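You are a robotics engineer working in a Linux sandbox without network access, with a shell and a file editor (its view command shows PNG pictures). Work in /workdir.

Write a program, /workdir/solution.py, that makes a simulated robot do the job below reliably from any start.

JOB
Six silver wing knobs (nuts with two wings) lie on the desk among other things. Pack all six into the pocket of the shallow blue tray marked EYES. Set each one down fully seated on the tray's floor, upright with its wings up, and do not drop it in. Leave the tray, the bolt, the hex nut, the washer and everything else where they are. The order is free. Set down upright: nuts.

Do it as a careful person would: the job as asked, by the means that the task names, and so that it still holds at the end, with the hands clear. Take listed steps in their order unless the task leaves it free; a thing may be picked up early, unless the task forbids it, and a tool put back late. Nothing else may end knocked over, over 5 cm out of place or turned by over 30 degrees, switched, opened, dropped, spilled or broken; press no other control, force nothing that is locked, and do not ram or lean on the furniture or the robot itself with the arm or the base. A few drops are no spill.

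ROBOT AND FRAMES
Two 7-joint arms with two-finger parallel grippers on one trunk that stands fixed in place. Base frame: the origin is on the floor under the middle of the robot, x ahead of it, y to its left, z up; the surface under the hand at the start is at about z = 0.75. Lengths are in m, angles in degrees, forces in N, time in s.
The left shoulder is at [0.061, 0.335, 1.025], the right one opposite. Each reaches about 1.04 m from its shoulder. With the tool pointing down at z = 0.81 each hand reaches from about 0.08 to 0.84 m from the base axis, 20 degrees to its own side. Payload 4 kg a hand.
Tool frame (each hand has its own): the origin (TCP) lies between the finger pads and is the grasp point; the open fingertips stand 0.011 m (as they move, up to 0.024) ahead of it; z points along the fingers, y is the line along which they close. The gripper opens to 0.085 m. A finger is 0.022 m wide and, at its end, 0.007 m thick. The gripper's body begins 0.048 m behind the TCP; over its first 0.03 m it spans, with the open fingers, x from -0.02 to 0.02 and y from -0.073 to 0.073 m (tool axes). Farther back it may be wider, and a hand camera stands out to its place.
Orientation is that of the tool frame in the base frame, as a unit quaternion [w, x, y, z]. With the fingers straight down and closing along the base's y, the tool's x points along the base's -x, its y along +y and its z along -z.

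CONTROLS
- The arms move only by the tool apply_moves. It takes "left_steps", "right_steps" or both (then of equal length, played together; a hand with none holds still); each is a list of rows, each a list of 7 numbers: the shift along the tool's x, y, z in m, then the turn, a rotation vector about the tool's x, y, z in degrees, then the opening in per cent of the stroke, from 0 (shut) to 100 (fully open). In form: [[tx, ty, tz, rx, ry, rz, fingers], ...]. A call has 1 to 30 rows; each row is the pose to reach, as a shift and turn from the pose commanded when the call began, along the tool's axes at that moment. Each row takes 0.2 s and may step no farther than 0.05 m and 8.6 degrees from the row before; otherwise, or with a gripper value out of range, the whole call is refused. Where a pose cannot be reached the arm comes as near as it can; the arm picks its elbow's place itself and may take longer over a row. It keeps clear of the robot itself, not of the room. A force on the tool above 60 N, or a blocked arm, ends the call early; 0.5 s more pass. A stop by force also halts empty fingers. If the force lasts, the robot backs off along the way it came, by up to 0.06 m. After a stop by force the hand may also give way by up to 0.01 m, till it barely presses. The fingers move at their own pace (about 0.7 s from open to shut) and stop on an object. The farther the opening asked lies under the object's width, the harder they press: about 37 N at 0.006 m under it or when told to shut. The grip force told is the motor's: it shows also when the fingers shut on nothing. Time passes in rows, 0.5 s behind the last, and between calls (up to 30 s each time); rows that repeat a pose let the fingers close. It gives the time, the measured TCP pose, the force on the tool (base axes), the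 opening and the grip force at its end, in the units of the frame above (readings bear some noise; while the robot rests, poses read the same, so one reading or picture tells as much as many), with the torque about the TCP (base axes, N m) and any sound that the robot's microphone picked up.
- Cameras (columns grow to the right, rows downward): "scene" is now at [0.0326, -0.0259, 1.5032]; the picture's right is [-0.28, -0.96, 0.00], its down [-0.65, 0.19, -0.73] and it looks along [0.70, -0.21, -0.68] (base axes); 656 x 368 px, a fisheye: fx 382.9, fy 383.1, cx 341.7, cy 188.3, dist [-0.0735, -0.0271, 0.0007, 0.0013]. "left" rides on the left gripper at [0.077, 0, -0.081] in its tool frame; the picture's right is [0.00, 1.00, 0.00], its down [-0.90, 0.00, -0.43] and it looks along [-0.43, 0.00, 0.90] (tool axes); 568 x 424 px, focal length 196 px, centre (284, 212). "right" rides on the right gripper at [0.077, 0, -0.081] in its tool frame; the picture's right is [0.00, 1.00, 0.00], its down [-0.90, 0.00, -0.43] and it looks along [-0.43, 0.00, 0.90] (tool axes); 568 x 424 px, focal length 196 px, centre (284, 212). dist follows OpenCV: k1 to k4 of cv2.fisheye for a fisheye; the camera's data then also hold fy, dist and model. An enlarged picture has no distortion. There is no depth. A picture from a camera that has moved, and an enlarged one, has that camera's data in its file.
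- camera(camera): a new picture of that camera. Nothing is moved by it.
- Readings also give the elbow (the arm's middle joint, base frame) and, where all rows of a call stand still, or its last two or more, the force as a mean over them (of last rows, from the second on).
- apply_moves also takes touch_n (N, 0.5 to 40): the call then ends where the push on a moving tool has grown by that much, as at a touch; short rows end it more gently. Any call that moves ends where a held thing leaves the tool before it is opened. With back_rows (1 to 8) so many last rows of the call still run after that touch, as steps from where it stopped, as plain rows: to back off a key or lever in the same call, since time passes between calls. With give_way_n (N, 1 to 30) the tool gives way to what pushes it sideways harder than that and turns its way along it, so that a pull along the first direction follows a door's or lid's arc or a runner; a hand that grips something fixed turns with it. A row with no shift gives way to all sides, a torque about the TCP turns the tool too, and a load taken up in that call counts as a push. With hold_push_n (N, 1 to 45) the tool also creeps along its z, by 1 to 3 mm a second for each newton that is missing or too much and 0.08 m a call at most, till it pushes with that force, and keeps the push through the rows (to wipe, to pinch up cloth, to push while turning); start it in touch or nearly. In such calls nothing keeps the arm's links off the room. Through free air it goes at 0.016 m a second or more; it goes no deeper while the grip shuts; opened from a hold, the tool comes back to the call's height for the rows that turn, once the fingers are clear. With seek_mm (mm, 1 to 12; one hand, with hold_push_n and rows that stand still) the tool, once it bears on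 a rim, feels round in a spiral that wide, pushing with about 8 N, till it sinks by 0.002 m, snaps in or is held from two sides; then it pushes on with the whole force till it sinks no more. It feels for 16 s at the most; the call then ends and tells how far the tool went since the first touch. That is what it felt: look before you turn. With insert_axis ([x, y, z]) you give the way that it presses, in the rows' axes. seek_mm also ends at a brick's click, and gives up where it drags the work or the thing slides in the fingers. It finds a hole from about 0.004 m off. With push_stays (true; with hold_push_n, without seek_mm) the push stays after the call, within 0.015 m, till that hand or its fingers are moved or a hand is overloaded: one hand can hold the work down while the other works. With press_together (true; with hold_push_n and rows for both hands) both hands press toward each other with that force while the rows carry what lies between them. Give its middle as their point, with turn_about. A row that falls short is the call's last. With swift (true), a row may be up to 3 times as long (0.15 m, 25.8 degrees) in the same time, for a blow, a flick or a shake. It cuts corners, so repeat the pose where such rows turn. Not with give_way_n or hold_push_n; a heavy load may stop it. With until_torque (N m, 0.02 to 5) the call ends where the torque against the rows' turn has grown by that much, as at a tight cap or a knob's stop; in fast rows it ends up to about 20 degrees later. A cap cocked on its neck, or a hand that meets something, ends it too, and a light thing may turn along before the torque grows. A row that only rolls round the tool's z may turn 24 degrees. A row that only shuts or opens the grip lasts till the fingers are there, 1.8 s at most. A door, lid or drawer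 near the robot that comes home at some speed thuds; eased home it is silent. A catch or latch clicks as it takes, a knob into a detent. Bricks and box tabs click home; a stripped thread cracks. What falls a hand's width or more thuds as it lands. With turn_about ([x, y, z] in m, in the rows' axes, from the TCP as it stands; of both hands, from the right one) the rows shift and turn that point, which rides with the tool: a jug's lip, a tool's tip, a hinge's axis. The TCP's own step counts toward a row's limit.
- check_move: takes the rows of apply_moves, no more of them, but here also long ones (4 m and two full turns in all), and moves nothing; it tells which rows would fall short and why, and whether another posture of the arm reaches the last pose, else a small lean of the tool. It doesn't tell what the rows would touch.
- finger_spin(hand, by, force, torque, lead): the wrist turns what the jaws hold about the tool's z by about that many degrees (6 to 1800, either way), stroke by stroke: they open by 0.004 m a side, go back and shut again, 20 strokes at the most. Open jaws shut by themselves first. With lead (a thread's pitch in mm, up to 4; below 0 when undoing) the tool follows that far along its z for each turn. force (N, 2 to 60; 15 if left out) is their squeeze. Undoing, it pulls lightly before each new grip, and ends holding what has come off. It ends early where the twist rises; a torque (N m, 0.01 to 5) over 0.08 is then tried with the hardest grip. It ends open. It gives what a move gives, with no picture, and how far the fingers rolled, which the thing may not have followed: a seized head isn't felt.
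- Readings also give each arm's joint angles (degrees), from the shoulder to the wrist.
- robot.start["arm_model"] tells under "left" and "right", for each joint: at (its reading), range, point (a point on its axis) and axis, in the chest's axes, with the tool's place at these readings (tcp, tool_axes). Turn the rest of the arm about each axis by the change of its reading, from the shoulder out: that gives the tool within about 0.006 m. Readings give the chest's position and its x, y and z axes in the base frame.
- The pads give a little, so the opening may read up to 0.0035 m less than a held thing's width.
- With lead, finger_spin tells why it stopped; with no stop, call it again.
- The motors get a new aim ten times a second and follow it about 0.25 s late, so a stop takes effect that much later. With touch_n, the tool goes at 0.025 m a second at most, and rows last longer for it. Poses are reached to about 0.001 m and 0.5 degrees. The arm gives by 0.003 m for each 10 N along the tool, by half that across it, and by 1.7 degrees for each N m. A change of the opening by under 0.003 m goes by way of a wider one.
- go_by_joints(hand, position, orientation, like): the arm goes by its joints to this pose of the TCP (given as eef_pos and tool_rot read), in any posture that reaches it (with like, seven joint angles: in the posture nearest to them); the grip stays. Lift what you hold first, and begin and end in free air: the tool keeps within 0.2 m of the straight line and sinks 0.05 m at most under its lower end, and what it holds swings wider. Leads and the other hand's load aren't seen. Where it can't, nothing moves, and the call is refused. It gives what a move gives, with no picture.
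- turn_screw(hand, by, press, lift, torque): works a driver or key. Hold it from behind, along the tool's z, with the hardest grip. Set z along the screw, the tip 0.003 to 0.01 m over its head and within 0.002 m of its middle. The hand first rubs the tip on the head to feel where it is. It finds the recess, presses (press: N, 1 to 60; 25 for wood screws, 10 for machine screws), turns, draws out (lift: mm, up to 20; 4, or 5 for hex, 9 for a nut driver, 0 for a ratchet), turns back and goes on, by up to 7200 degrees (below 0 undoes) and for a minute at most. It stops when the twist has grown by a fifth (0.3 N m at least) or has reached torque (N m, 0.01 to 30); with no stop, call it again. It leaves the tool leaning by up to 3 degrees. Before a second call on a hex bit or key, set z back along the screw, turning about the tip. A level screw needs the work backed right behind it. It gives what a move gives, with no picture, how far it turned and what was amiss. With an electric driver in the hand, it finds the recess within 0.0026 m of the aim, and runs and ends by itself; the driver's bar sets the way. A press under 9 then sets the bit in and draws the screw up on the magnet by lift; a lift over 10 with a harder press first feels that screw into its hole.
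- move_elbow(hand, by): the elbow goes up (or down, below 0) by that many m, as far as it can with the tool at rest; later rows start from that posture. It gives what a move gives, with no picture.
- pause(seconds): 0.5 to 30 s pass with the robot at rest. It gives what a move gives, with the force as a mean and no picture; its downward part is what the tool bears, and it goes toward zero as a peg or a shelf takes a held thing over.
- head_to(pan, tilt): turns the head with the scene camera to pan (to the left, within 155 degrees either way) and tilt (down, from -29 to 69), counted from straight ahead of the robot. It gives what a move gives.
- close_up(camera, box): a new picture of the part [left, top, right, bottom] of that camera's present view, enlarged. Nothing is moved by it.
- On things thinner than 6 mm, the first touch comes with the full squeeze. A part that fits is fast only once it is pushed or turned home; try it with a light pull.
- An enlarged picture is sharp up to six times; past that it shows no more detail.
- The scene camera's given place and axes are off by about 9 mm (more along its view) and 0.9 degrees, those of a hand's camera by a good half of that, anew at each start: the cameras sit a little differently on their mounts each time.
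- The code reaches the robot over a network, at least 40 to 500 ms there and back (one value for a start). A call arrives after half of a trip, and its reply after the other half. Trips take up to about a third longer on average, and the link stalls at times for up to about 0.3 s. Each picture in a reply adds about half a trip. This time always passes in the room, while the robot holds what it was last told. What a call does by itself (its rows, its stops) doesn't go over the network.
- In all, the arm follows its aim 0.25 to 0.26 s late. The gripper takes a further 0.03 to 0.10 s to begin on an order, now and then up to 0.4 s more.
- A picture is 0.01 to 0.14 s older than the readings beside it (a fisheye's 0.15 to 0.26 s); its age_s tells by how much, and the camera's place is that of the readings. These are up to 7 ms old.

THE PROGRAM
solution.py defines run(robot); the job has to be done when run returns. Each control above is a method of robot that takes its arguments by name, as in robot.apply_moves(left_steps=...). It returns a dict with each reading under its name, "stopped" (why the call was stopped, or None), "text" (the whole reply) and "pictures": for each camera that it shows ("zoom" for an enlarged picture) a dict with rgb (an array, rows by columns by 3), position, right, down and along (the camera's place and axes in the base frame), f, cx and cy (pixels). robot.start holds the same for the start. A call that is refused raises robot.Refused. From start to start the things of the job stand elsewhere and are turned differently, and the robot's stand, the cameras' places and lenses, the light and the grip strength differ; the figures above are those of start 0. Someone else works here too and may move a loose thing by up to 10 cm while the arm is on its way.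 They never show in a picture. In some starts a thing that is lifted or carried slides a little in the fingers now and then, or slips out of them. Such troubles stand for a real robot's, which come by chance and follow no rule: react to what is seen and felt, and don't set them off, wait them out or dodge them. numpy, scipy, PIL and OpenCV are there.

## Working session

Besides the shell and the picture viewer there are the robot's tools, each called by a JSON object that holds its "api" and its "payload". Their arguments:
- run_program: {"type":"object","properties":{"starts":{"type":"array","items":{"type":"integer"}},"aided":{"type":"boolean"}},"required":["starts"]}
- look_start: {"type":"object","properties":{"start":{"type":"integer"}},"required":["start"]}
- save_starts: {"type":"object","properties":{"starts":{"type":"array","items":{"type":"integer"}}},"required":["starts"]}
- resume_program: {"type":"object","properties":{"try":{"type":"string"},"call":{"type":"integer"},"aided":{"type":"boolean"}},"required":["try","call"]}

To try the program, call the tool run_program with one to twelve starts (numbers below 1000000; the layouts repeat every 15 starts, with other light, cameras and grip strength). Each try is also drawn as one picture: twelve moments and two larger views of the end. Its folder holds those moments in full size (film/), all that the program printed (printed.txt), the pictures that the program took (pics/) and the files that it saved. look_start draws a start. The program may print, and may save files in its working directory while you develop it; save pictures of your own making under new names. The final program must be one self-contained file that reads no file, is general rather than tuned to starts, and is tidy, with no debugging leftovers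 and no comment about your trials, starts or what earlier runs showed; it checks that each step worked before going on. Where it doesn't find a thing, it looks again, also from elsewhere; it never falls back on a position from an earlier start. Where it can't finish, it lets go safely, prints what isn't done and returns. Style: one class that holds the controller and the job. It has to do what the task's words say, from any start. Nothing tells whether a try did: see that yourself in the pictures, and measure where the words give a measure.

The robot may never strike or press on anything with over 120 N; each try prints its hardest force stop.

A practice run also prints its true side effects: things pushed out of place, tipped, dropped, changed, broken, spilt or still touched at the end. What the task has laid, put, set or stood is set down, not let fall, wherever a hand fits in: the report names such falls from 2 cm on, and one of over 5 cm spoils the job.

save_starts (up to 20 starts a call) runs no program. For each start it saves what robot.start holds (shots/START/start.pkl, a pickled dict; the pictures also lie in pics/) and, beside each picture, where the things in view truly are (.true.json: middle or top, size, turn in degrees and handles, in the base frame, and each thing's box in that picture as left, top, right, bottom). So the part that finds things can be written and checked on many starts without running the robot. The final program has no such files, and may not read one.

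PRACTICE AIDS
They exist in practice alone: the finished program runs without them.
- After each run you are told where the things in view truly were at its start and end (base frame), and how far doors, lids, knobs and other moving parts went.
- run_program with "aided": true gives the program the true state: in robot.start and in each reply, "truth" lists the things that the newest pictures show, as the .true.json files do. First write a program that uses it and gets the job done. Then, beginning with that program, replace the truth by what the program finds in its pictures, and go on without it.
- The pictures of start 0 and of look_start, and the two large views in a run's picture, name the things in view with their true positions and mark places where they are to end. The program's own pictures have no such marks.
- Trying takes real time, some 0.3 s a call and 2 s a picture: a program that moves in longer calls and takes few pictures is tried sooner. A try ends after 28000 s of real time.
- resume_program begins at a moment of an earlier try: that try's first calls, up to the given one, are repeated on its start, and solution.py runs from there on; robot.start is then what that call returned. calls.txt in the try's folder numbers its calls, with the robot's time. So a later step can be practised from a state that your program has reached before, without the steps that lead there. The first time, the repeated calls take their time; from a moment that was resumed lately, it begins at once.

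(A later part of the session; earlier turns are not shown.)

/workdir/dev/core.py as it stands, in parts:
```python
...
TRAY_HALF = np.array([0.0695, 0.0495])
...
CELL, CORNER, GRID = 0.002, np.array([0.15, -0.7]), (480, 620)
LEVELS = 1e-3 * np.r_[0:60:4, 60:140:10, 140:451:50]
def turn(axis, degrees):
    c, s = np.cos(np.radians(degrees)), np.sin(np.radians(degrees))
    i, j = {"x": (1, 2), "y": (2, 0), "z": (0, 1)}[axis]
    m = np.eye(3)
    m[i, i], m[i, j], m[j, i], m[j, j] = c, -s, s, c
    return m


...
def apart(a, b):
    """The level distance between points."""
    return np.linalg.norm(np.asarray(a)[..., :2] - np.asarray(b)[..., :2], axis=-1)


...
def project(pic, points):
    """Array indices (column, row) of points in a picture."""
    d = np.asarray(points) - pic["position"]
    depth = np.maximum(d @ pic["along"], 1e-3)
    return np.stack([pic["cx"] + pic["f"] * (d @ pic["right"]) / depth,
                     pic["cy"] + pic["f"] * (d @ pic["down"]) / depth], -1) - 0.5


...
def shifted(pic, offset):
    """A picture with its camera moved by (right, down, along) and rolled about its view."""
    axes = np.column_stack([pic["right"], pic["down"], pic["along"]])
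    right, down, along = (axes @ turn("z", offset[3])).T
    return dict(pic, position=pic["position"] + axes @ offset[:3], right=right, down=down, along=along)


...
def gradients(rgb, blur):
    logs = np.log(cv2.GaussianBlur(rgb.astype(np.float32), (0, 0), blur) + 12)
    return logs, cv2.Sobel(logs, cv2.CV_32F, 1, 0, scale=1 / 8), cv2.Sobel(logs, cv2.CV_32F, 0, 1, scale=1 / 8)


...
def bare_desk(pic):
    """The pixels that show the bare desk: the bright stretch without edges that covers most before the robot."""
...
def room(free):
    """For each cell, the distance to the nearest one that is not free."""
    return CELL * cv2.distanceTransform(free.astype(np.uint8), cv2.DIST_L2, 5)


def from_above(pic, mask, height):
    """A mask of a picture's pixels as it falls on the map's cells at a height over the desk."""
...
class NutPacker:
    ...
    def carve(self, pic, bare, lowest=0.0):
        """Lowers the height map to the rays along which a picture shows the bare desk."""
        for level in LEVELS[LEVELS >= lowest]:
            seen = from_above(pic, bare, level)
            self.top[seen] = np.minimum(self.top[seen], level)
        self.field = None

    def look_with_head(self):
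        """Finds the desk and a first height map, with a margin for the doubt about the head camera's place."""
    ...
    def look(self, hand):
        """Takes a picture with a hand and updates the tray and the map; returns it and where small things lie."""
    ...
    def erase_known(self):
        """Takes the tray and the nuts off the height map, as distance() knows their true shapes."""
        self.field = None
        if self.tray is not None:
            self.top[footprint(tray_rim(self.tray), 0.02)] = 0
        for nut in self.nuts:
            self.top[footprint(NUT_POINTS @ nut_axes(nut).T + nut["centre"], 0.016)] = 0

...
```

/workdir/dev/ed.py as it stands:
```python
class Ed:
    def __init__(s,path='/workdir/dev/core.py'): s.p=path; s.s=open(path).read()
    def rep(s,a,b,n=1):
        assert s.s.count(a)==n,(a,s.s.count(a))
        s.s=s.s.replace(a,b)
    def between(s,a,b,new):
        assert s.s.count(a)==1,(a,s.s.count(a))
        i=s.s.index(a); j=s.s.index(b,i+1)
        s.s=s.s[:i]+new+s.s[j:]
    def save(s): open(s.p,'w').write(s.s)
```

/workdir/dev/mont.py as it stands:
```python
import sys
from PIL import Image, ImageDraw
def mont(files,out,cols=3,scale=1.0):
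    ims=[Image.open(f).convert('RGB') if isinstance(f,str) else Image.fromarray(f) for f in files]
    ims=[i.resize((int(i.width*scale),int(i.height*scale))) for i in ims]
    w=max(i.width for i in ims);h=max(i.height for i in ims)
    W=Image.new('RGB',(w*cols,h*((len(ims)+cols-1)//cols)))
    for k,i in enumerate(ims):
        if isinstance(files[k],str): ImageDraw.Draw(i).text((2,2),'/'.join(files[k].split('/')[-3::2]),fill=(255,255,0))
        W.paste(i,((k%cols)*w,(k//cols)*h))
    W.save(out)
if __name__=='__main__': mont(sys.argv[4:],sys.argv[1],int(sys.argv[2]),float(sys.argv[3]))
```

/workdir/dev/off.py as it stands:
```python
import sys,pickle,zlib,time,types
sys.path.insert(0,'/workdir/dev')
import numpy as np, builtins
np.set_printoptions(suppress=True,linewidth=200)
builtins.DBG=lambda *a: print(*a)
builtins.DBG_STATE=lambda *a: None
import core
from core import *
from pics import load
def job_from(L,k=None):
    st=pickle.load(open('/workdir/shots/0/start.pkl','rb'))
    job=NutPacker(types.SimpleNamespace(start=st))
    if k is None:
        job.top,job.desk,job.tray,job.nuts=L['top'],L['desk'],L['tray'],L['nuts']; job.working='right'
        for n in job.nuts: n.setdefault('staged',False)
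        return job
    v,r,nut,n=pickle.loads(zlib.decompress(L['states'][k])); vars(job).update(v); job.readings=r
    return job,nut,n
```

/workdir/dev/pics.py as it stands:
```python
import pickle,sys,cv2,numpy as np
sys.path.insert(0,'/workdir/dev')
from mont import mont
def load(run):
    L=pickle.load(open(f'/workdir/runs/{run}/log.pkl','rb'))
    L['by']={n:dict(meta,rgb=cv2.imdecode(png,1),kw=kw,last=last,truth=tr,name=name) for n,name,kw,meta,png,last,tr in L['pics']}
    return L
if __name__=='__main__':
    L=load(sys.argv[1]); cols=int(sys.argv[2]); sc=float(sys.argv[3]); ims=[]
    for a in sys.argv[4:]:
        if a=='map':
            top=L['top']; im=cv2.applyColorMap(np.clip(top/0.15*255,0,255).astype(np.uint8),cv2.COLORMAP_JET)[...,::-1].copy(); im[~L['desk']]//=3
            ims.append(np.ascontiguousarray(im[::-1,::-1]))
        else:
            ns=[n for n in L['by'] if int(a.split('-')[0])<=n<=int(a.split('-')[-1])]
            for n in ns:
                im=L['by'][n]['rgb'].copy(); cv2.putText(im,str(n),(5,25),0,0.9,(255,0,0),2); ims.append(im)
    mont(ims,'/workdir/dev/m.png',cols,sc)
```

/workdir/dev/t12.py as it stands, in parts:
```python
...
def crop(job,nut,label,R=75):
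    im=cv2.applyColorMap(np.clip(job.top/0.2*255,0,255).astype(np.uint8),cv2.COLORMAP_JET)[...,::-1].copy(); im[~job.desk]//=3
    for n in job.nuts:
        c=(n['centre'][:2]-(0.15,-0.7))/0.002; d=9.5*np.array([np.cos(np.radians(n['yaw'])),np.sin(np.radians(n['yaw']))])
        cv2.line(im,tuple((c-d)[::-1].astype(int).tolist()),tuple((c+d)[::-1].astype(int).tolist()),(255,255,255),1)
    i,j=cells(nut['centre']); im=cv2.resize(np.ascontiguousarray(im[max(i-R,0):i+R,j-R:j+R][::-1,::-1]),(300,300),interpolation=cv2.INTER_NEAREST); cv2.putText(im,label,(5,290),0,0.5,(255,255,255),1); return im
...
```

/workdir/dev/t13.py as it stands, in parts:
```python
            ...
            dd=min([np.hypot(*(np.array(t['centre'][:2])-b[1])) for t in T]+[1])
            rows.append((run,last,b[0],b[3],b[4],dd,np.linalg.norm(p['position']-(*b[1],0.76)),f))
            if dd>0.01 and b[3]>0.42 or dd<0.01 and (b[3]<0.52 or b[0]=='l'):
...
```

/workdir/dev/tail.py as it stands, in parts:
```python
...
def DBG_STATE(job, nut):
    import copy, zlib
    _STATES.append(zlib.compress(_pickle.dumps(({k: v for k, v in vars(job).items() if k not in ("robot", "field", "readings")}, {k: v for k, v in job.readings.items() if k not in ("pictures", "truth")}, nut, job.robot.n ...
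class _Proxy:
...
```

View /workdir/dev/m.png

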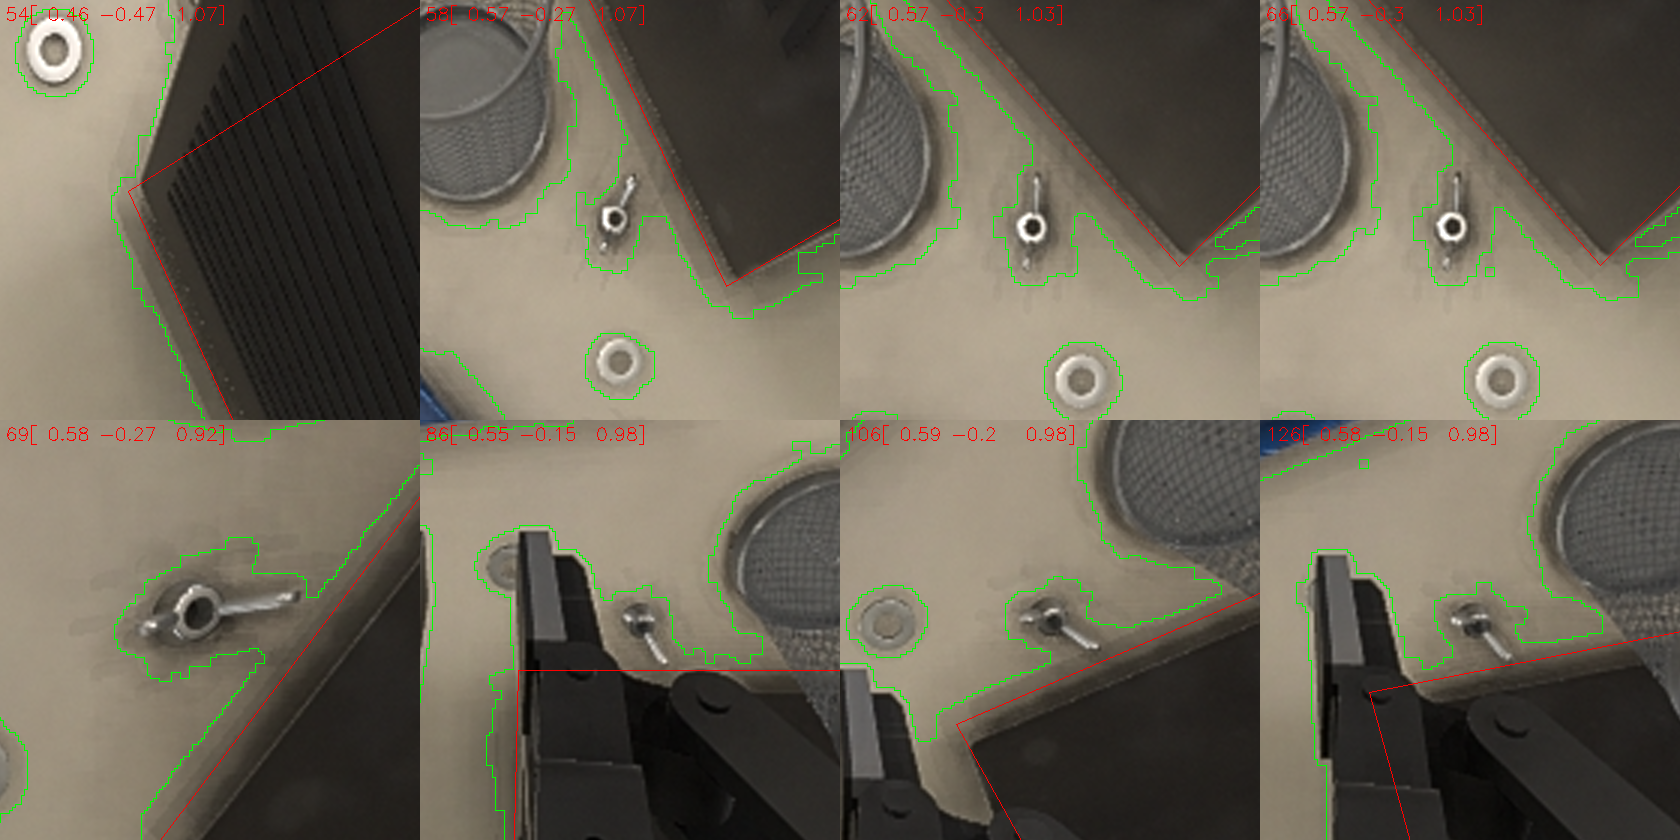

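```bash
cd /workdir/dev && cat > t15.py <<'EOF'
from off import *
import json,glob
rows=[]
for s in range(15):
    T={}
    for f in glob.glob(f'/workdir/shots/{s}/pics/000_*.true.json'):
        t=json.load(open(f))
        for x in (t if isinstance(t,list) else t['things']): T[(x['name'],tuple(x['centre']))]=x
    T=list(T.values())
    o=np.array([x for x in T if x['name']=='washer'][0]['centre'][:2])-(0.56,-0.26)
    tray=[x for x in T if x['name']=='eye tray'][0]; N=[np.array(x['centre'][:2])-o for x in T if x['name']=='wing nut']
    box=lambda p,lo,hi: np.linalg.norm(np.maximum(np.maximum(np.array(lo)-p,p-np.array(hi)),0))
    for p in N:
        q=(p+o-tray['centre'][:2])@turn('z',tray['yaw'])[:2,:2]
        rows.append([box(p,(0.5645,-0.495),(0.94,-0.325)),np.hypot(*(p-(0.7,-0.25)))-0.04,box(p,(0.715,0.05),(0.785,0.25)),box(q,-TRAY_HALF,TRAY_HALF),np.hypot(*(p-(0.56,-0.26))),np.hypot(*(p-(0.49,-0.025))),np.hypot(*(p-(0.53,0.1))),sorted(np.hypot(*(p-r)) for r in N)[1],p[0],-p[0],p[1],-p[1]])
R=np.sort(np.array(rows),0)
print('tower pot block tray washer hex bolt nut xmin xmax ymin ymax'); print(np.round(R[:6],3))
EOF
python t15.py
```

```text
tower pot block tray washer hex bolt nut xmin xmax ymin ymax
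[[ 0.033  0.048  0.052  0.036  0.042  0.04   0.059  0.049  0.397 -0.663 -0.391 -0.248]
 [ 0.036  0.052  0.055  0.042  0.044  0.04   0.06   0.049  0.4   -0.66  -0.383 -0.237]
 [ 0.048  0.064  0.055  0.049  0.049  0.04   0.063  0.061  0.4   -0.66  -0.376 -0.228]
 [ 0.052  0.068  0.062  0.057  0.05   0.049  0.067  0.061  0.404 -0.653 -0.369 -0.219]
 [ 0.056  0.079  0.065  0.058  0.053  0.051  0.07   0.062  0.405 -0.65  -0.357 -0.214]
 [ 0.06   0.097  0.066  0.061  0.068  0.056  0.072  0.064  0.407 -0.649 -0.355 -0.203]]
```

```bash
cd /workdir/dev && python - <<'EOF'
from ed import Ed
e=Ed()
e.rep('''def outline(uv, spacing):''','''def with_shadows(pic, bare):
    """The bare desk's pixels together with the soft shadows that things cast on it."""
    logs, gx, gy = gradients(pic["rgb"], 0.8)
    open_desk = cv2.erode(bare, np.ones((5, 5), np.uint8)).astype(np.float32)
    change = logs - cv2.blur(logs * open_desk[..., None], (51, 51)) / (cv2.blur(open_desk, (51, 51))[..., None] + 1e-6)
    soft = (np.hypot(gx, gy).max(2) < 0.08) & (change.mean(2) > -0.5) & (np.ptp(change, axis=2) < 0.12)
    return ndimage.binary_dilation(open_desk, iterations=14, mask=soft)


def outline(uv, spacing):''')
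e.rep('''        self.carve(pic, cv2.erode(bare, np.ones((3, 3), np.uint8)))
''','''        self.carve(pic, cv2.erode(bare, np.ones((3, 3), np.uint8)))
        self.carve(pic, with_shadows(pic, bare), 0.02)
''')
e.save()
EOF
python - <<'EOF'
from off import *
from mont import mont
ims=[]
for run in ('008_start35','008_start41','008_start31','008_start38'):
  L=load(run); o=np.array({'35':(0,-0.05,0),'41':(0,-0.05,0),'31':(-0.05,-0.05,0),'38':(0,0,0)}[run[-2:]])
  ns=[n for n,p in L['by'].items() if p['name']=='camera' and np.linalg.norm(p['position'][:2]-(0.58,-0.28)-o[:2])<0.15]
  for n in ns[1:4]:
    p=shifted(L['by'][n],L['mounts'][L['by'][n]['kw']['camera']]); b=with_shadows(p,bare_desk(p)).astype(np.uint8)
    u,v=project(p,np.array([0.63,-0.29,0.75])+o).astype(int); u=np.clip(u,100,468); v=np.clip(v,100,324)
    im=cv2.resize(p['rgb'],None,fx=2,fy=2,interpolation=cv2.INTER_CUBIC); B=cv2.resize(b,None,fx=2,fy=2,interpolation=0)
    im[cv2.morphologyEx(B,cv2.MORPH_GRADIENT,np.ones((2,2),np.uint8))>0]=(0,255,0)
    q=(2*project(p,o+np.array([[0.5645,-0.495,0.75],[0.5645,-0.325,0.75],[0.8,-0.325,0.75]]))+1).astype(np.int32); cv2.polylines(im,[q],False,(255,0,0),1)
    im=np.ascontiguousarray(im[2*(v-100):2*(v+100),2*(u-100):2*(u+100)]); cv2.putText(im,run[-2:]+' '+str(n),(5,20),0,0.6,(255,0,0),1); ims.append(im)
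mont(ims,'m.png',4,1)
EOF
```

```text
(no output)
```

View /workdir/dev/m.png

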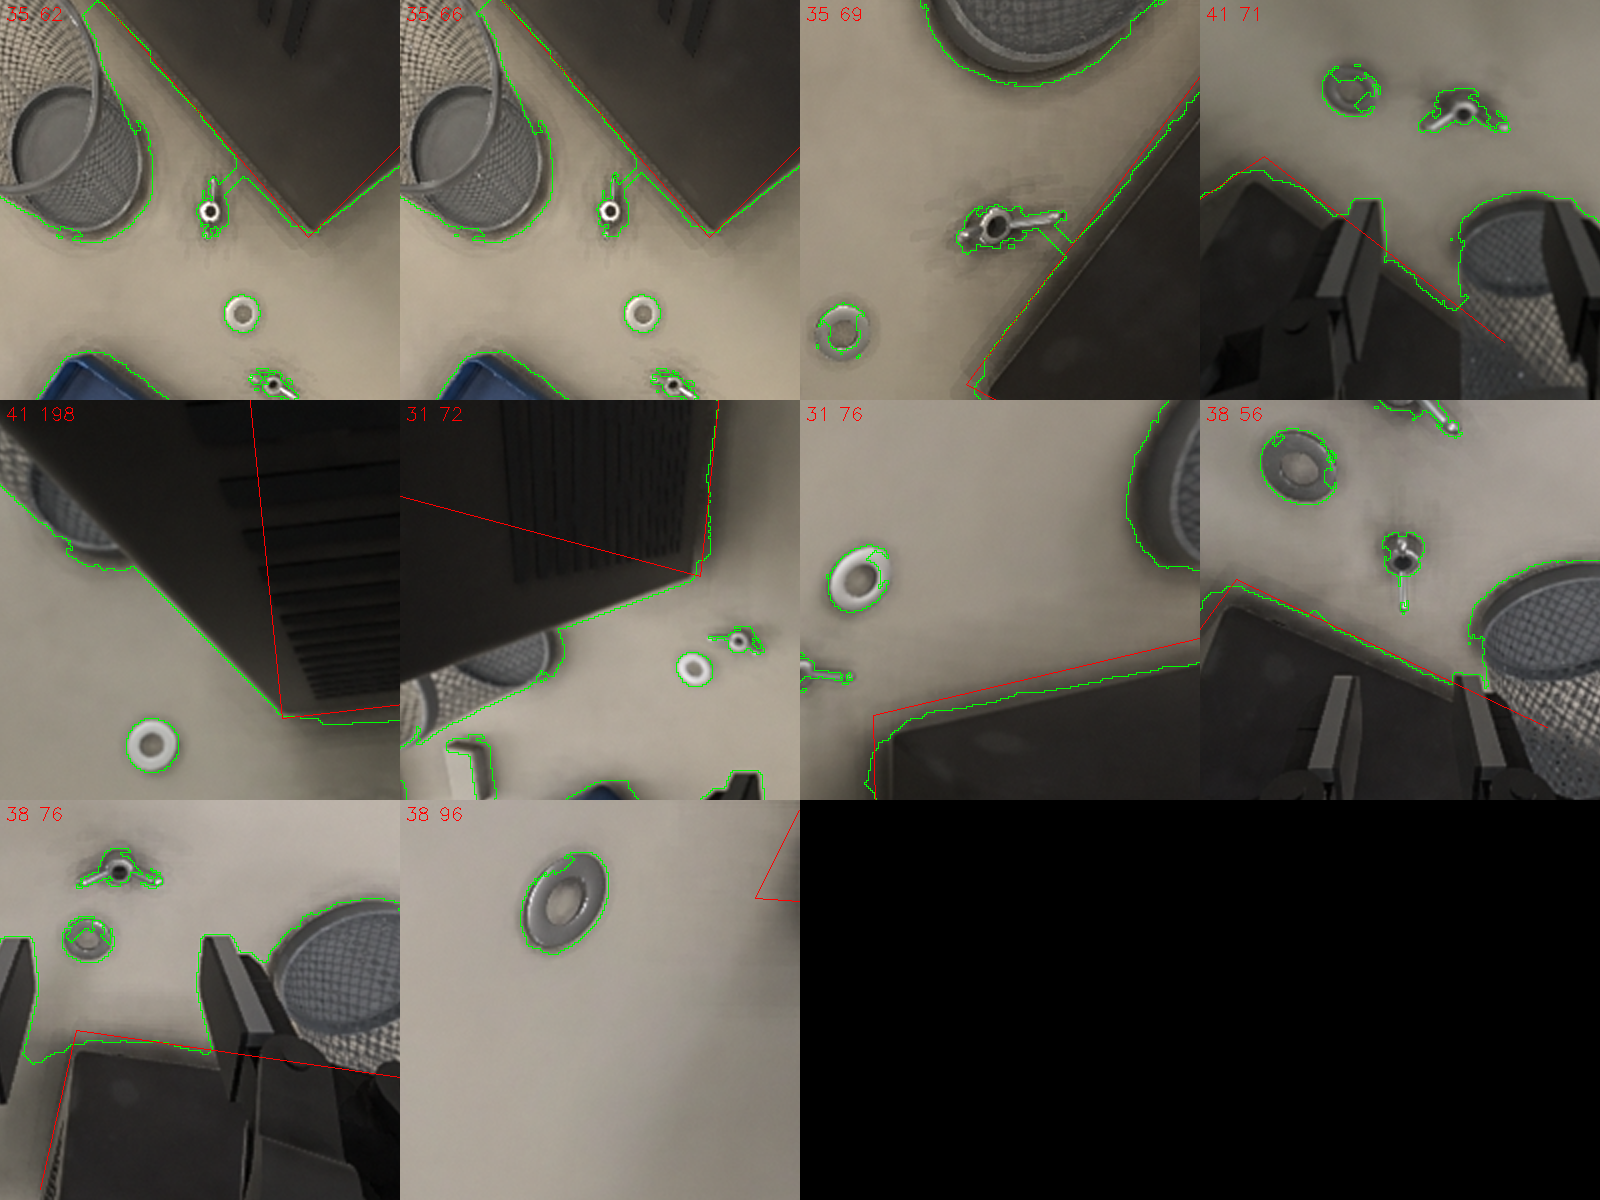

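```bash
cd /workdir/dev && python - <<'EOF'
from ed import Ed
e=Ed()
e.rep("    return ndimage.binary_dilation(open_desk, iterations=14, mask=soft)\n","    return ndimage.binary_erosion(ndimage.binary_dilation(open_desk, iterations=14, mask=soft))\n")
e.save()
EOF
cat > remap.py <<'EOF'
from off import *
import builtins,re,os
builtins.DBG=lambda *a:None
OFF={0:(0,0),1:(-.05,-.05),2:(.05,0),3:(-.05,0),4:(0,.05),5:(0,-.05),6:(0,-.05),7:(0,.05),8:(0,0),9:(0,.05),10:(.15,.05),11:(0,-.05),12:(.05,.05),13:(.05,.05),14:(.05,-.05)}
def remap(run,upto=None):
    """job with the map as it would be after the survey (or call upto)"""
    L=load(run); job0,_,n0=job_from(L,0); upto=upto or n0
    job=job_from(L,0)[0]; job.top=np.full(GRID,LEVELS[-1],np.float32); job.nuts=[]; job.target=None
    st=job.robot.start
    for n,p in L['by'].items():
        if n>upto: break
        if p['kw']['camera']=='scene':
            job.robot=types.SimpleNamespace(start=st,head_to=lambda **k: job.readings,close_up=lambda **k: dict(pictures=dict(zoom=p))); job.look_with_head()
        elif p['name']=='camera':
            h=p['kw']['camera']; job.robot=types.SimpleNamespace(start=st,camera=lambda **k: dict(pictures={h:p})); job.look(h)
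    job.nuts=[n for n in job0.nuts if n['rest']=='upright']; job.erase_known()
    o=np.array(OFF[int(run.split('start')[1])%15])
    return job,o
def true_top(o):
    X,Y=np.moveaxis(CORNER+CELL*np.stack(np.mgrid[:GRID[0],:GRID[1]],-1)-o,-1,0)
    return dict(tower=((X>=0.5645)&(X<0.9)&(Y<=-0.325)&(Y>-0.495))*0.368,pot=(np.hypot(X-0.7,Y+0.25)<0.04)*0.098,block=((abs(X-0.75)<0.035)&(abs(Y-0.15)<0.1))*0.045)
if __name__=='__main__':
    from t12 import crop
    from mont import mont
    ims=[];J={}
    for run in sys.argv[1:]:
        job,o=remap(run); full=remap(run,9999)[0]; out=[]
        for name,t in true_top(o).items():
            inside=room(t>0)
            out.append('%s %.0f/%.0f'%(name,*(1000*(inside*(j.top<t-0.012)).max() for j in (job,full))))
        print(run,*out)
        ims.append(crop(job,dict(centre=np.r_[o+(0.62,-0.29),0]),run))
        J[run]=({k:v for k,v in vars(job).items() if k not in('robot','field')},o)
    pickle.dump(J,open('maps.pkl','wb')); mont(ims,'m.png',5,1)
EOF
python remap.py 008_start{31,32,33,35,36,38,41,43,44,39}
```

```text
008_start31 tower 2/2 pot 8/11 block 0/0
008_start32 tower 38/38 pot 2/4 block 2/2
008_start33 tower 2/6 pot 2/6 block 0/0
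008_start35 tower 2/2 pot 3/3 block 0/0
008_start36 tower 6/8 pot 2/4 block 0/0
008_start38 tower 0/8 pot 0/3 block 0/0
008_start41 tower 2/2 pot 0/9 block 0/0
008_start43 tower 2/10 pot 6/12 block 0/0
008_start44 tower 0/2 pot 6/6 block 0/4
008_start39 tower 12/12 pot 4/4 block 2/2
```

View /workdir/dev/m.png

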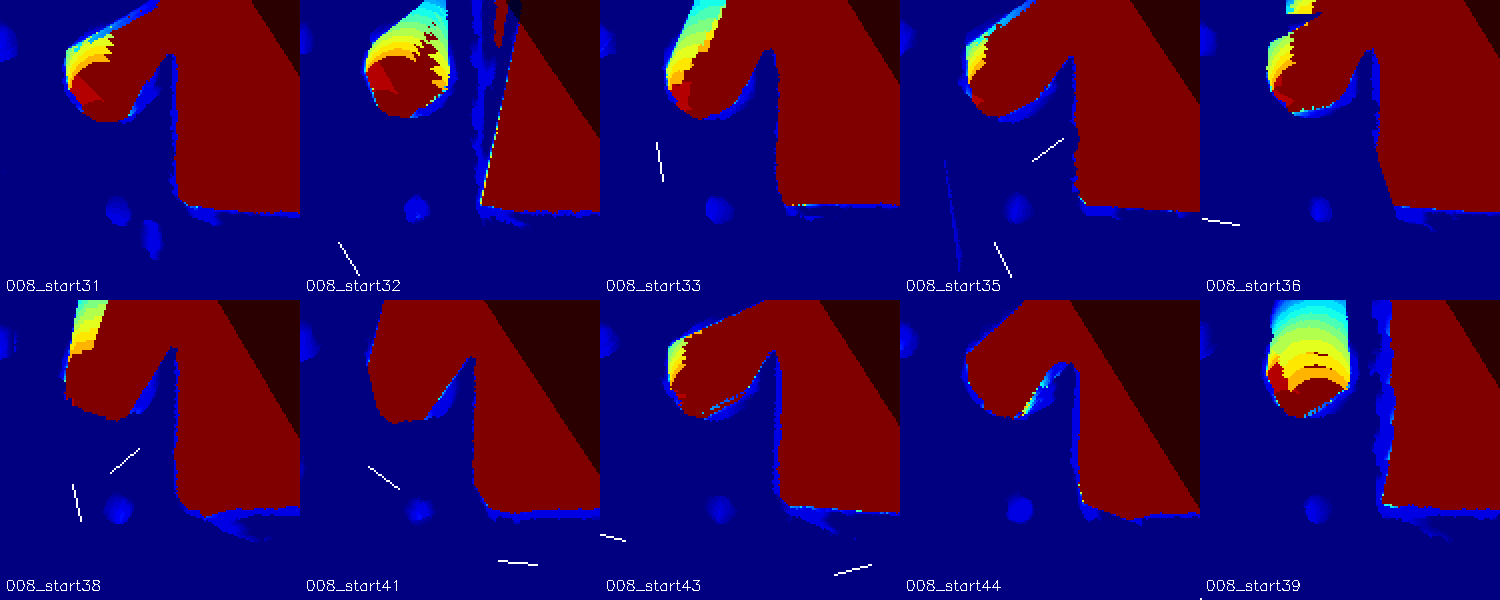

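```bash
cd /workdir/dev && cp maps.pkl maps_shadow.pkl && python - <<'EOF'
from ed import Ed
e=Ed()
e.between("def with_shadows(pic, bare):","def outline(uv","")
e.rep("        self.carve(pic, with_shadows(pic, bare), 0.02)\n","")
e.save()
EOF
python remap.py 008_start{31,32,33,35,36,38,41,43,44,39}
```

```text
008_start31 tower 2/2 pot 2/3 block 0/0
008_start32 tower 38/38 pot 0/3 block 2/2
008_start33 tower 0/6 pot 2/2 block 0/0
008_start35 tower 0/0 pot 0/2 block 0/0
008_start36 tower 6/8 pot 0/3 block 0/0
008_start38 tower 0/8 pot 0/2 block 0/0
008_start41 tower 2/2 pot 0/2 block 0/0
008_start43 tower 2/10 pot 2/2 block 0/0
008_start44 tower 0/2 pot 0/2 block 0/4
008_start39 tower 0/4 pot 0/2 block 2/2
```

View /workdir/dev/m.png

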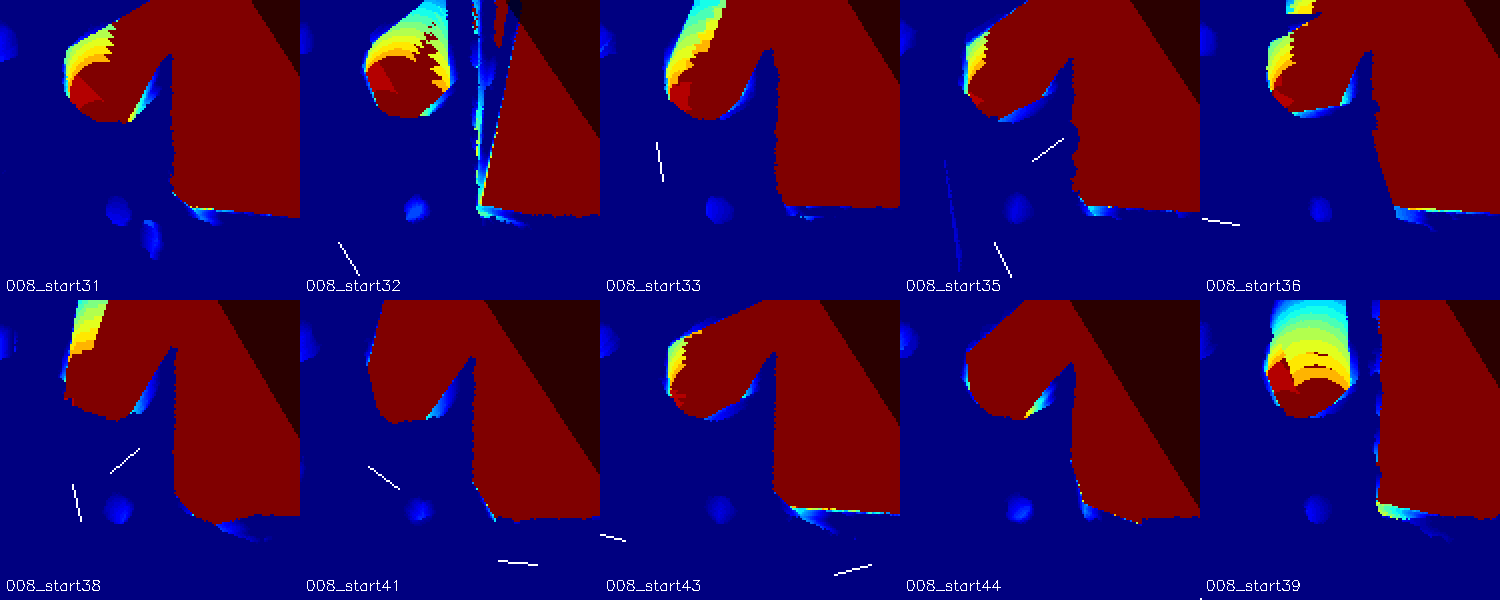

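```bash
cd /workdir/dev && cat > t16.py <<'EOF'
from remap import *
from mont import mont
import glob
ims=[];res=[]
for d in sorted(glob.glob('../runs/00[89]_*')):
  run=os.path.basename(d); L=load(run); o=np.array(OFF[int(run.split('start')[1])%15]); t=true_top(o)['tower']; inside=room(t>0)
  for n,p in L['by'].items():
    if p['name']!='camera': continue
    p=shifted(p,L['mounts'][p['kw']['camera']]); b=cv2.erode(bare_desk(p),np.ones((3,3),np.uint8))
    pen=[(1000*(inside*from_above(p,b,h)).max(),h) for h in (0,0.02,0.05,0.1,0.2,0.3)]
    if max(pen)[0]>5: res.append((max(pen),run,n,p,b,o))
res.sort(key=lambda r:-r[0][0])
print([(r[1][-2:],r[2],int(r[0][0]),r[0][1]) for r in res])
for pen,run,n,p,b,o in res[:4]+res[4::max(1,len(res)//3)][:2]:
    im=p['rgb'].copy(); im[cv2.morphologyEx(b,cv2.MORPH_GRADIENT,np.ones((2,2),np.uint8))>0]=(0,255,0)
    o=np.r_[o,0]; q=project(p,o+np.array([[0.5645,-0.495,0.75],[0.5645,-0.325,0.75],[0.5645,-0.325,0.9],[0.5645,-0.325,0.75],[0.8,-0.325,0.75]])).astype(np.int32); cv2.polylines(im,[q],False,(255,0,0),1)
    cv2.putText(im,f'{run[-2:]} {n} {pen[0]:.0f} {np.round(p["position"]-o,2)}',(5,20),0,0.6,(255,0,0),1); ims.append(im)
mont(ims,'m.png',3,1)
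EOF
python t16.py
```

```text
[('34', 662, 48, 0), ('32', 52, 38, 0), ('43', 210, 10, 0), ('36', 241, 8, 0), ('38', 96, 8, 0), ('33', 66, 6, 0), ('33', 107, 6, 0), ('33', 189, 6, 0), ('36', 14, 6, 0), ('36', 230, 6, 0), ('43', 107, 6, 0), ('43', 233, 6, 0), ('30', 417, 6, 0), ('34', 309, 6, 0), ('34', 783, 6, 0), ('34', 864, 6, 0), ('34', 954, 6, 0), ('34', 1176, 6, 0), ('34', 1276, 6, 0)]
```

View /workdir/dev/m.png

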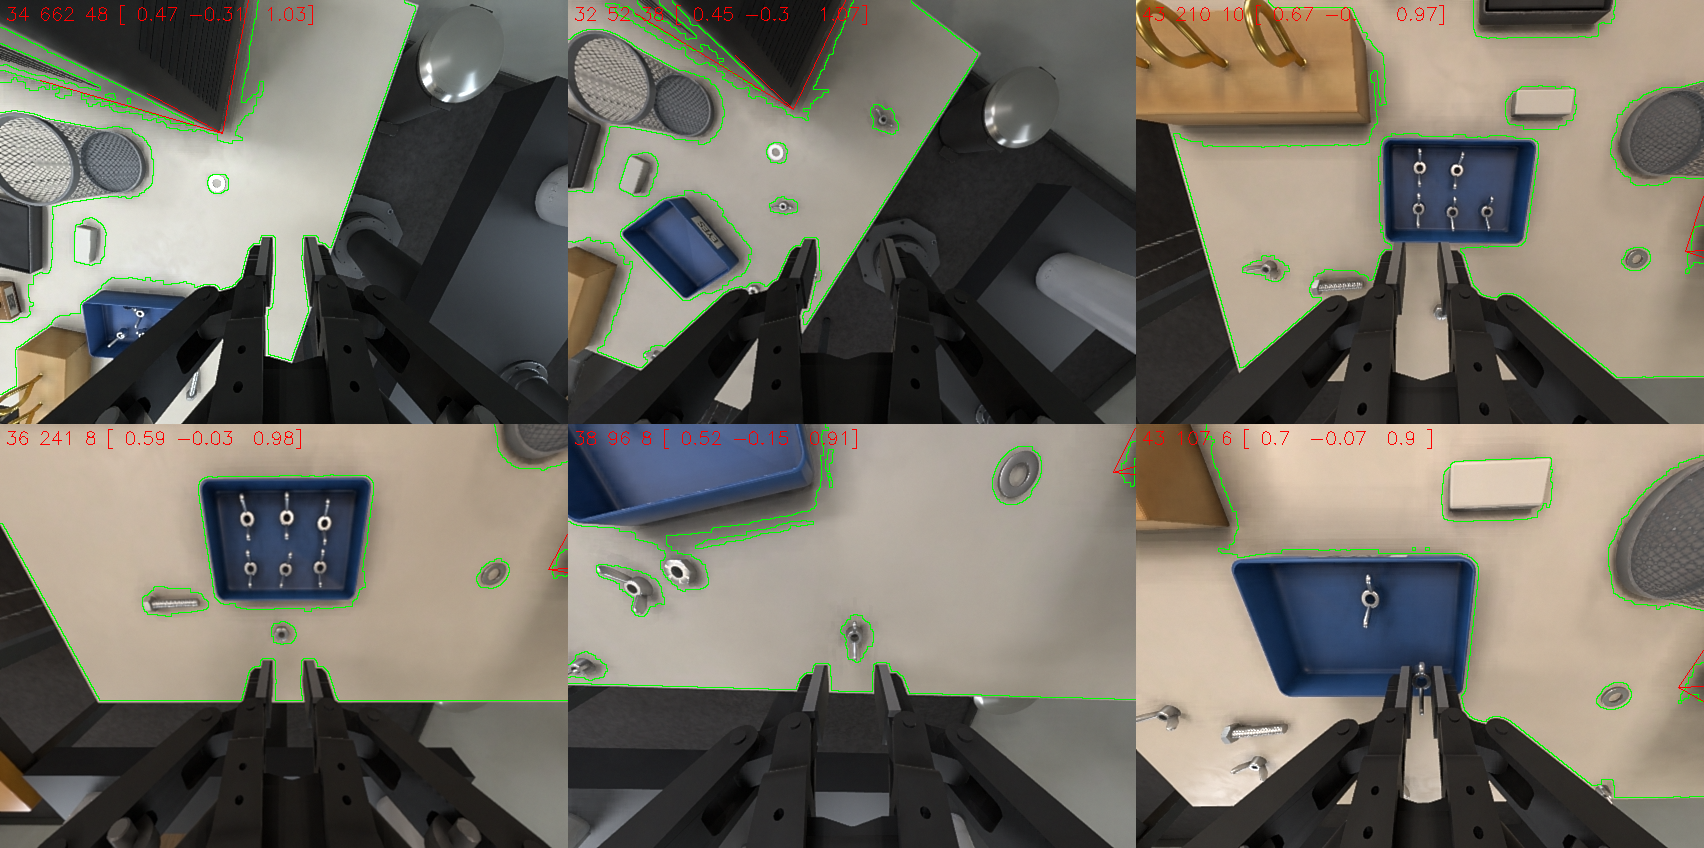

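```bash
cd /workdir/dev && python - <<'EOF'
from remap import *
from mont import mont
ims=[]
for run,n in (('009_start34',662),('008_start32',52)):
    L=load(run); p=L['by'][n]; logs,gx,gy=gradients(p['rgb'],0.8); light=logs.mean(2)
    v=cv2.morphologyEx(light,cv2.MORPH_BLACKHAT,np.ones((21,21),np.uint8))
    for im in (p['rgb'],cv2.applyColorMap(np.clip(v/0.2*255,0,255).astype(np.uint8),cv2.COLORMAP_JET)[...,::-1],cv2.applyColorMap(np.clip((light-np.percentile(light,90)+0.6)/0.7*255,0,255).astype(np.uint8),cv2.COLORMAP_JET)[...,::-1]):
        ims.append(cv2.resize(np.ascontiguousarray(im[:170,:280]),None,fx=2,fy=2,interpolation=cv2.INTER_CUBIC))
mont(ims,'m.png',3,1)
EOF
```

```text
(no output)
```

View /workdir/dev/m.png

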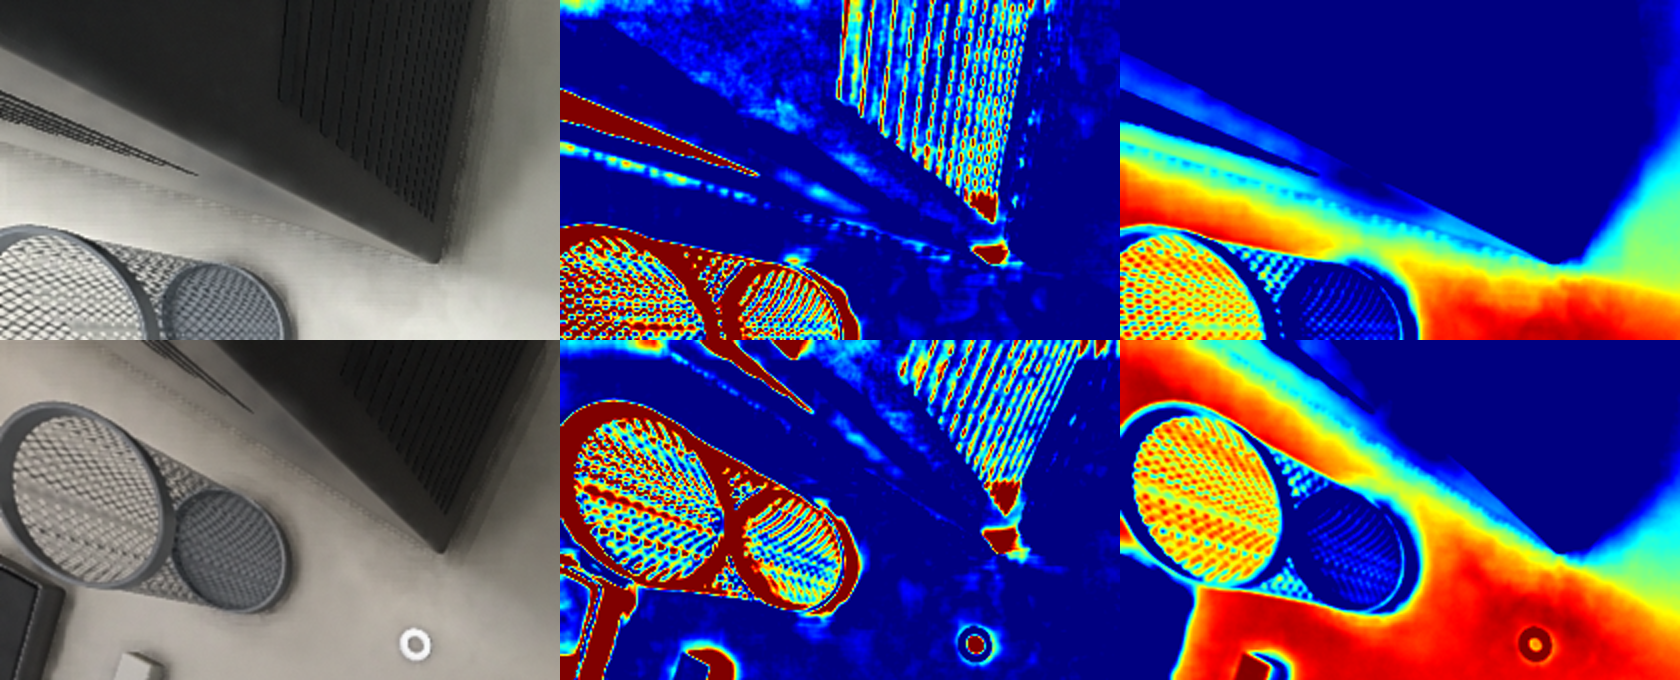

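```bash
cd /workdir/dev && python - <<'EOF'
from ed import Ed
e=Ed()
e.rep('''def outline(uv, spacing):''','''def well_lit(pic, bare):
    """The bare desk without its shaded parts, which cannot be told from its mirror image in a glossy wall."""
    light = gradients(pic["rgb"], 0.8)[0].mean(2)
    brightest = cv2.dilate(light * cv2.erode(bare, np.ones((7, 7), np.uint8)), np.ones((71, 71), np.uint8))
    return cv2.erode(bare, np.ones((3, 3), np.uint8)) & (light > brightest - 0.35)


def outline(uv, spacing):''')
e.rep("self.carve(pic, cv2.erode(bare, np.ones((3, 3), np.uint8)))","self.carve(pic, well_lit(pic, bare))")
e.save()
EOF
sed -i 's/b=cv2.erode(bare_desk(p),np.ones((3,3),np.uint8))/b=well_lit(p,bare_desk(p))/; s/if max(pen)\[0\]>5/if max(pen)[0]>3/' t16.py; python t16.py; cp m.png m2.png; python remap.py 008_start{31,32,33,35,36,38,41,43,44,39}
```

```text
[('34', 662, 48, 0), ('32', 52, 10, 0), ('43', 210, 8, 0), ('33', 66, 6, 0), ('33', 107, 6, 0), ('33', 189, 6, 0), ('36', 14, 6, 0), ('36', 230, 6, 0), ('36', 241, 6, 0), ('43', 107, 6, 0), ('43', 233, 6, 0), ('34', 783, 6, 0), ('34', 864, 6, 0), ('34', 954, 6, 0), ('34', 1276, 6, 0), ('33', 127, 4, 0), ('33', 169, 4, 0), ('36', 238, 4, 0), ('38', 96, 4, 0), ('43', 115, 4, 0), ('43', 170, 4, 0), ('43', 173, 4, 0), ('43', 222, 4, 0), ('30', 417, 4, 0), ('32', 518, 4, 0), ('34', 309, 4, 0), ('34', 362, 4, 0), ('34', 744, 4, 0), ('34', 899, 4, 0), ('34', 905, 4, 0), ('34', 950, 4, 0), ('34', 975, 4, 0), ('34', 1250, 4, 0), ('39', 388, 4, 0)]
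008_start31 tower 2/2 pot 2/3 block 0/0
008_start32 tower 10/10 pot 0/3 block 2/2
008_start33 tower 0/6 pot 2/2 block 0/0
008_start35 tower 0/0 pot 0/2 block 0/0
008_start36 tower 6/6 pot 0/3 block 0/0
008_start38 tower 0/4 pot 0/2 block 0/0
008_start41 tower 2/2 pot 0/2 block 0/0
008_start43 tower 2/8 pot 2/2 block 0/0
008_start44 tower 0/2 pot 0/2 block 0/4
008_start39 tower 0/2 pot 0/2 block 2/2
```

View /workdir/dev/m.png

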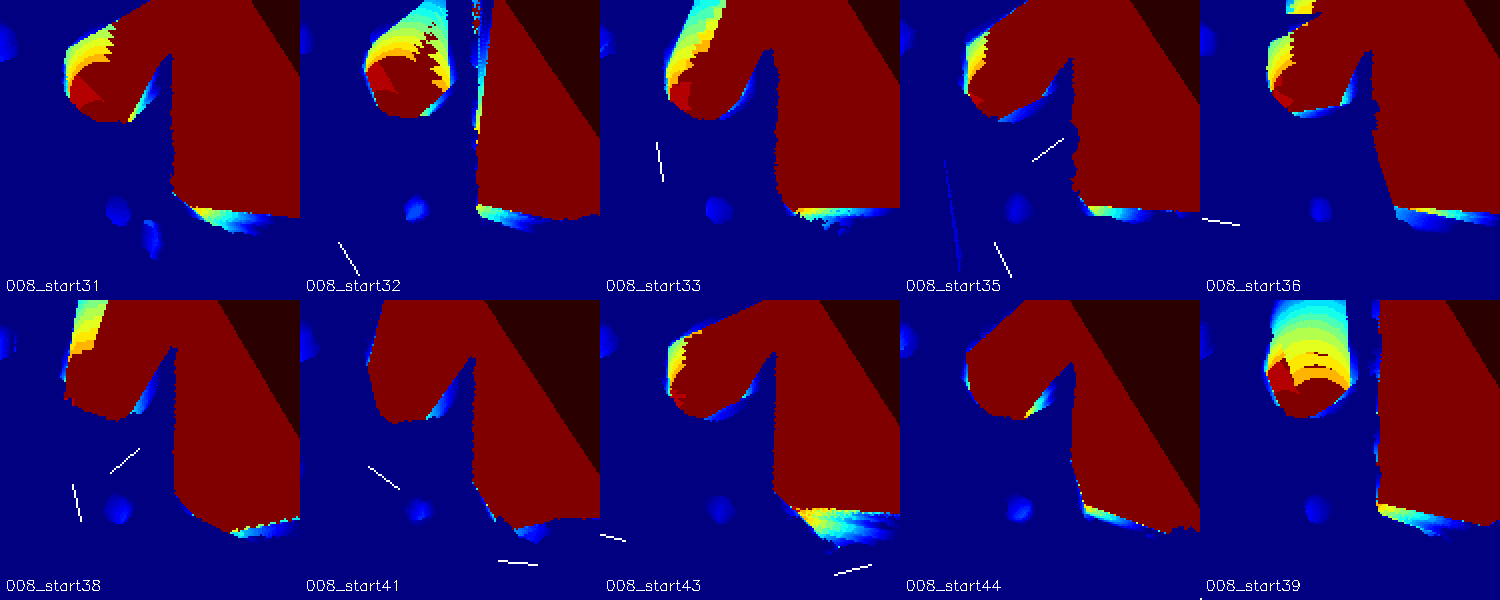

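```bash
cd /workdir/dev && python - <<'EOF'
from ed import Ed
e=Ed()
e.between("def well_lit(pic, bare):","def outline(uv","")
e.rep('''def distance_field(top):''','''def ceiling(pic, bare):
    """For each cell, the lowest level at which a ray passes over it to one of a picture's pixels of bare desk."""
    heights = np.full(GRID, LEVELS[-1], np.float32)
    for level in LEVELS[::-1]:
        heights[from_above(pic, bare, level)] = level
    return heights


def distance_field(top):''')
e.between("    def carve(self, pic, bare, lowest=0.0):","    def look_with_head",'''    def carve(self, pic, bare):
        """Lowers the height map to the rays along which a picture shows the bare desk.

        The desk's mirror image in a glossy wall looks like shaded desk, so that counts only if two views agree.
        """
        bare = cv2.erode(bare, np.ones((3, 3), np.uint8))
        light = gradients(pic["rgb"], 0.8)[0].mean(2)
        self.top = np.minimum(self.top, ceiling(pic, bare & (light > np.percentile(light, 90) - 0.3)))
        heights = ceiling(pic, bare)
        for place, earlier in self.views[-8:]:
            if apart(place, pic["position"]) > 0.05:
                self.top = np.minimum(self.top, np.maximum(heights, earlier))
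        self.views = self.views[-8:] + [(pic["position"], heights)]

''')
e.rep('''        self.carve(pic, cv2.erode(bare, doubt))
        self.carve(pic, bare & cv2.erode(cv2.morphologyEx(bare, cv2.MORPH_CLOSE, doubt, iterations=2), doubt), 0.04)
''','''        but_for_small_things = cv2.erode(cv2.morphologyEx(bare, cv2.MORPH_CLOSE, doubt, iterations=2), doubt)
        self.top = np.minimum(ceiling(pic, cv2.erode(bare, doubt)),
                              np.maximum(ceiling(pic, bare & but_for_small_things), 0.04))
''')
e.rep("self.carve(pic, well_lit(pic, bare))","self.carve(pic, bare)")
e.rep("        self.field = None\n        self.tray, self.tray_score","        self.field = None\n        self.views = []  # the last pictures' places and ceilings\n        self.tray, self.tray_score")
e.save()
EOF
sed -i 's/if k not in ("robot", "field", "readings")/if k not in ("robot", "field", "readings", "views")/' tail.py
sed -i "s/if k not in('robot','field')/if k not in('robot','field','views')/" remap.py
python remap.py 008_start{31,32,33,35,36,38,41,43,44,39} 009_start34
```

```text
008_start31 tower 2/2 pot 2/3 block 0/0
008_start32 tower 10/10 pot 0/3 block 2/2
008_start33 tower 0/6 pot 2/2 block 0/0
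008_start35 tower 0/0 pot 0/2 block 0/0
008_start36 tower 6/6 pot 4/4 block 0/0
008_start38 tower 0/2 pot 0/0 block 0/0
008_start41 tower 2/2 pot 0/2 block 0/0
008_start43 tower 2/4 pot 2/2 block 0/0
008_start44 tower 0/2 pot 0/2 block 0/0
008_start39 tower 0/0 pot 0/2 block 2/2
009_start34 tower 0/8 pot 0/2 block 2/2
```

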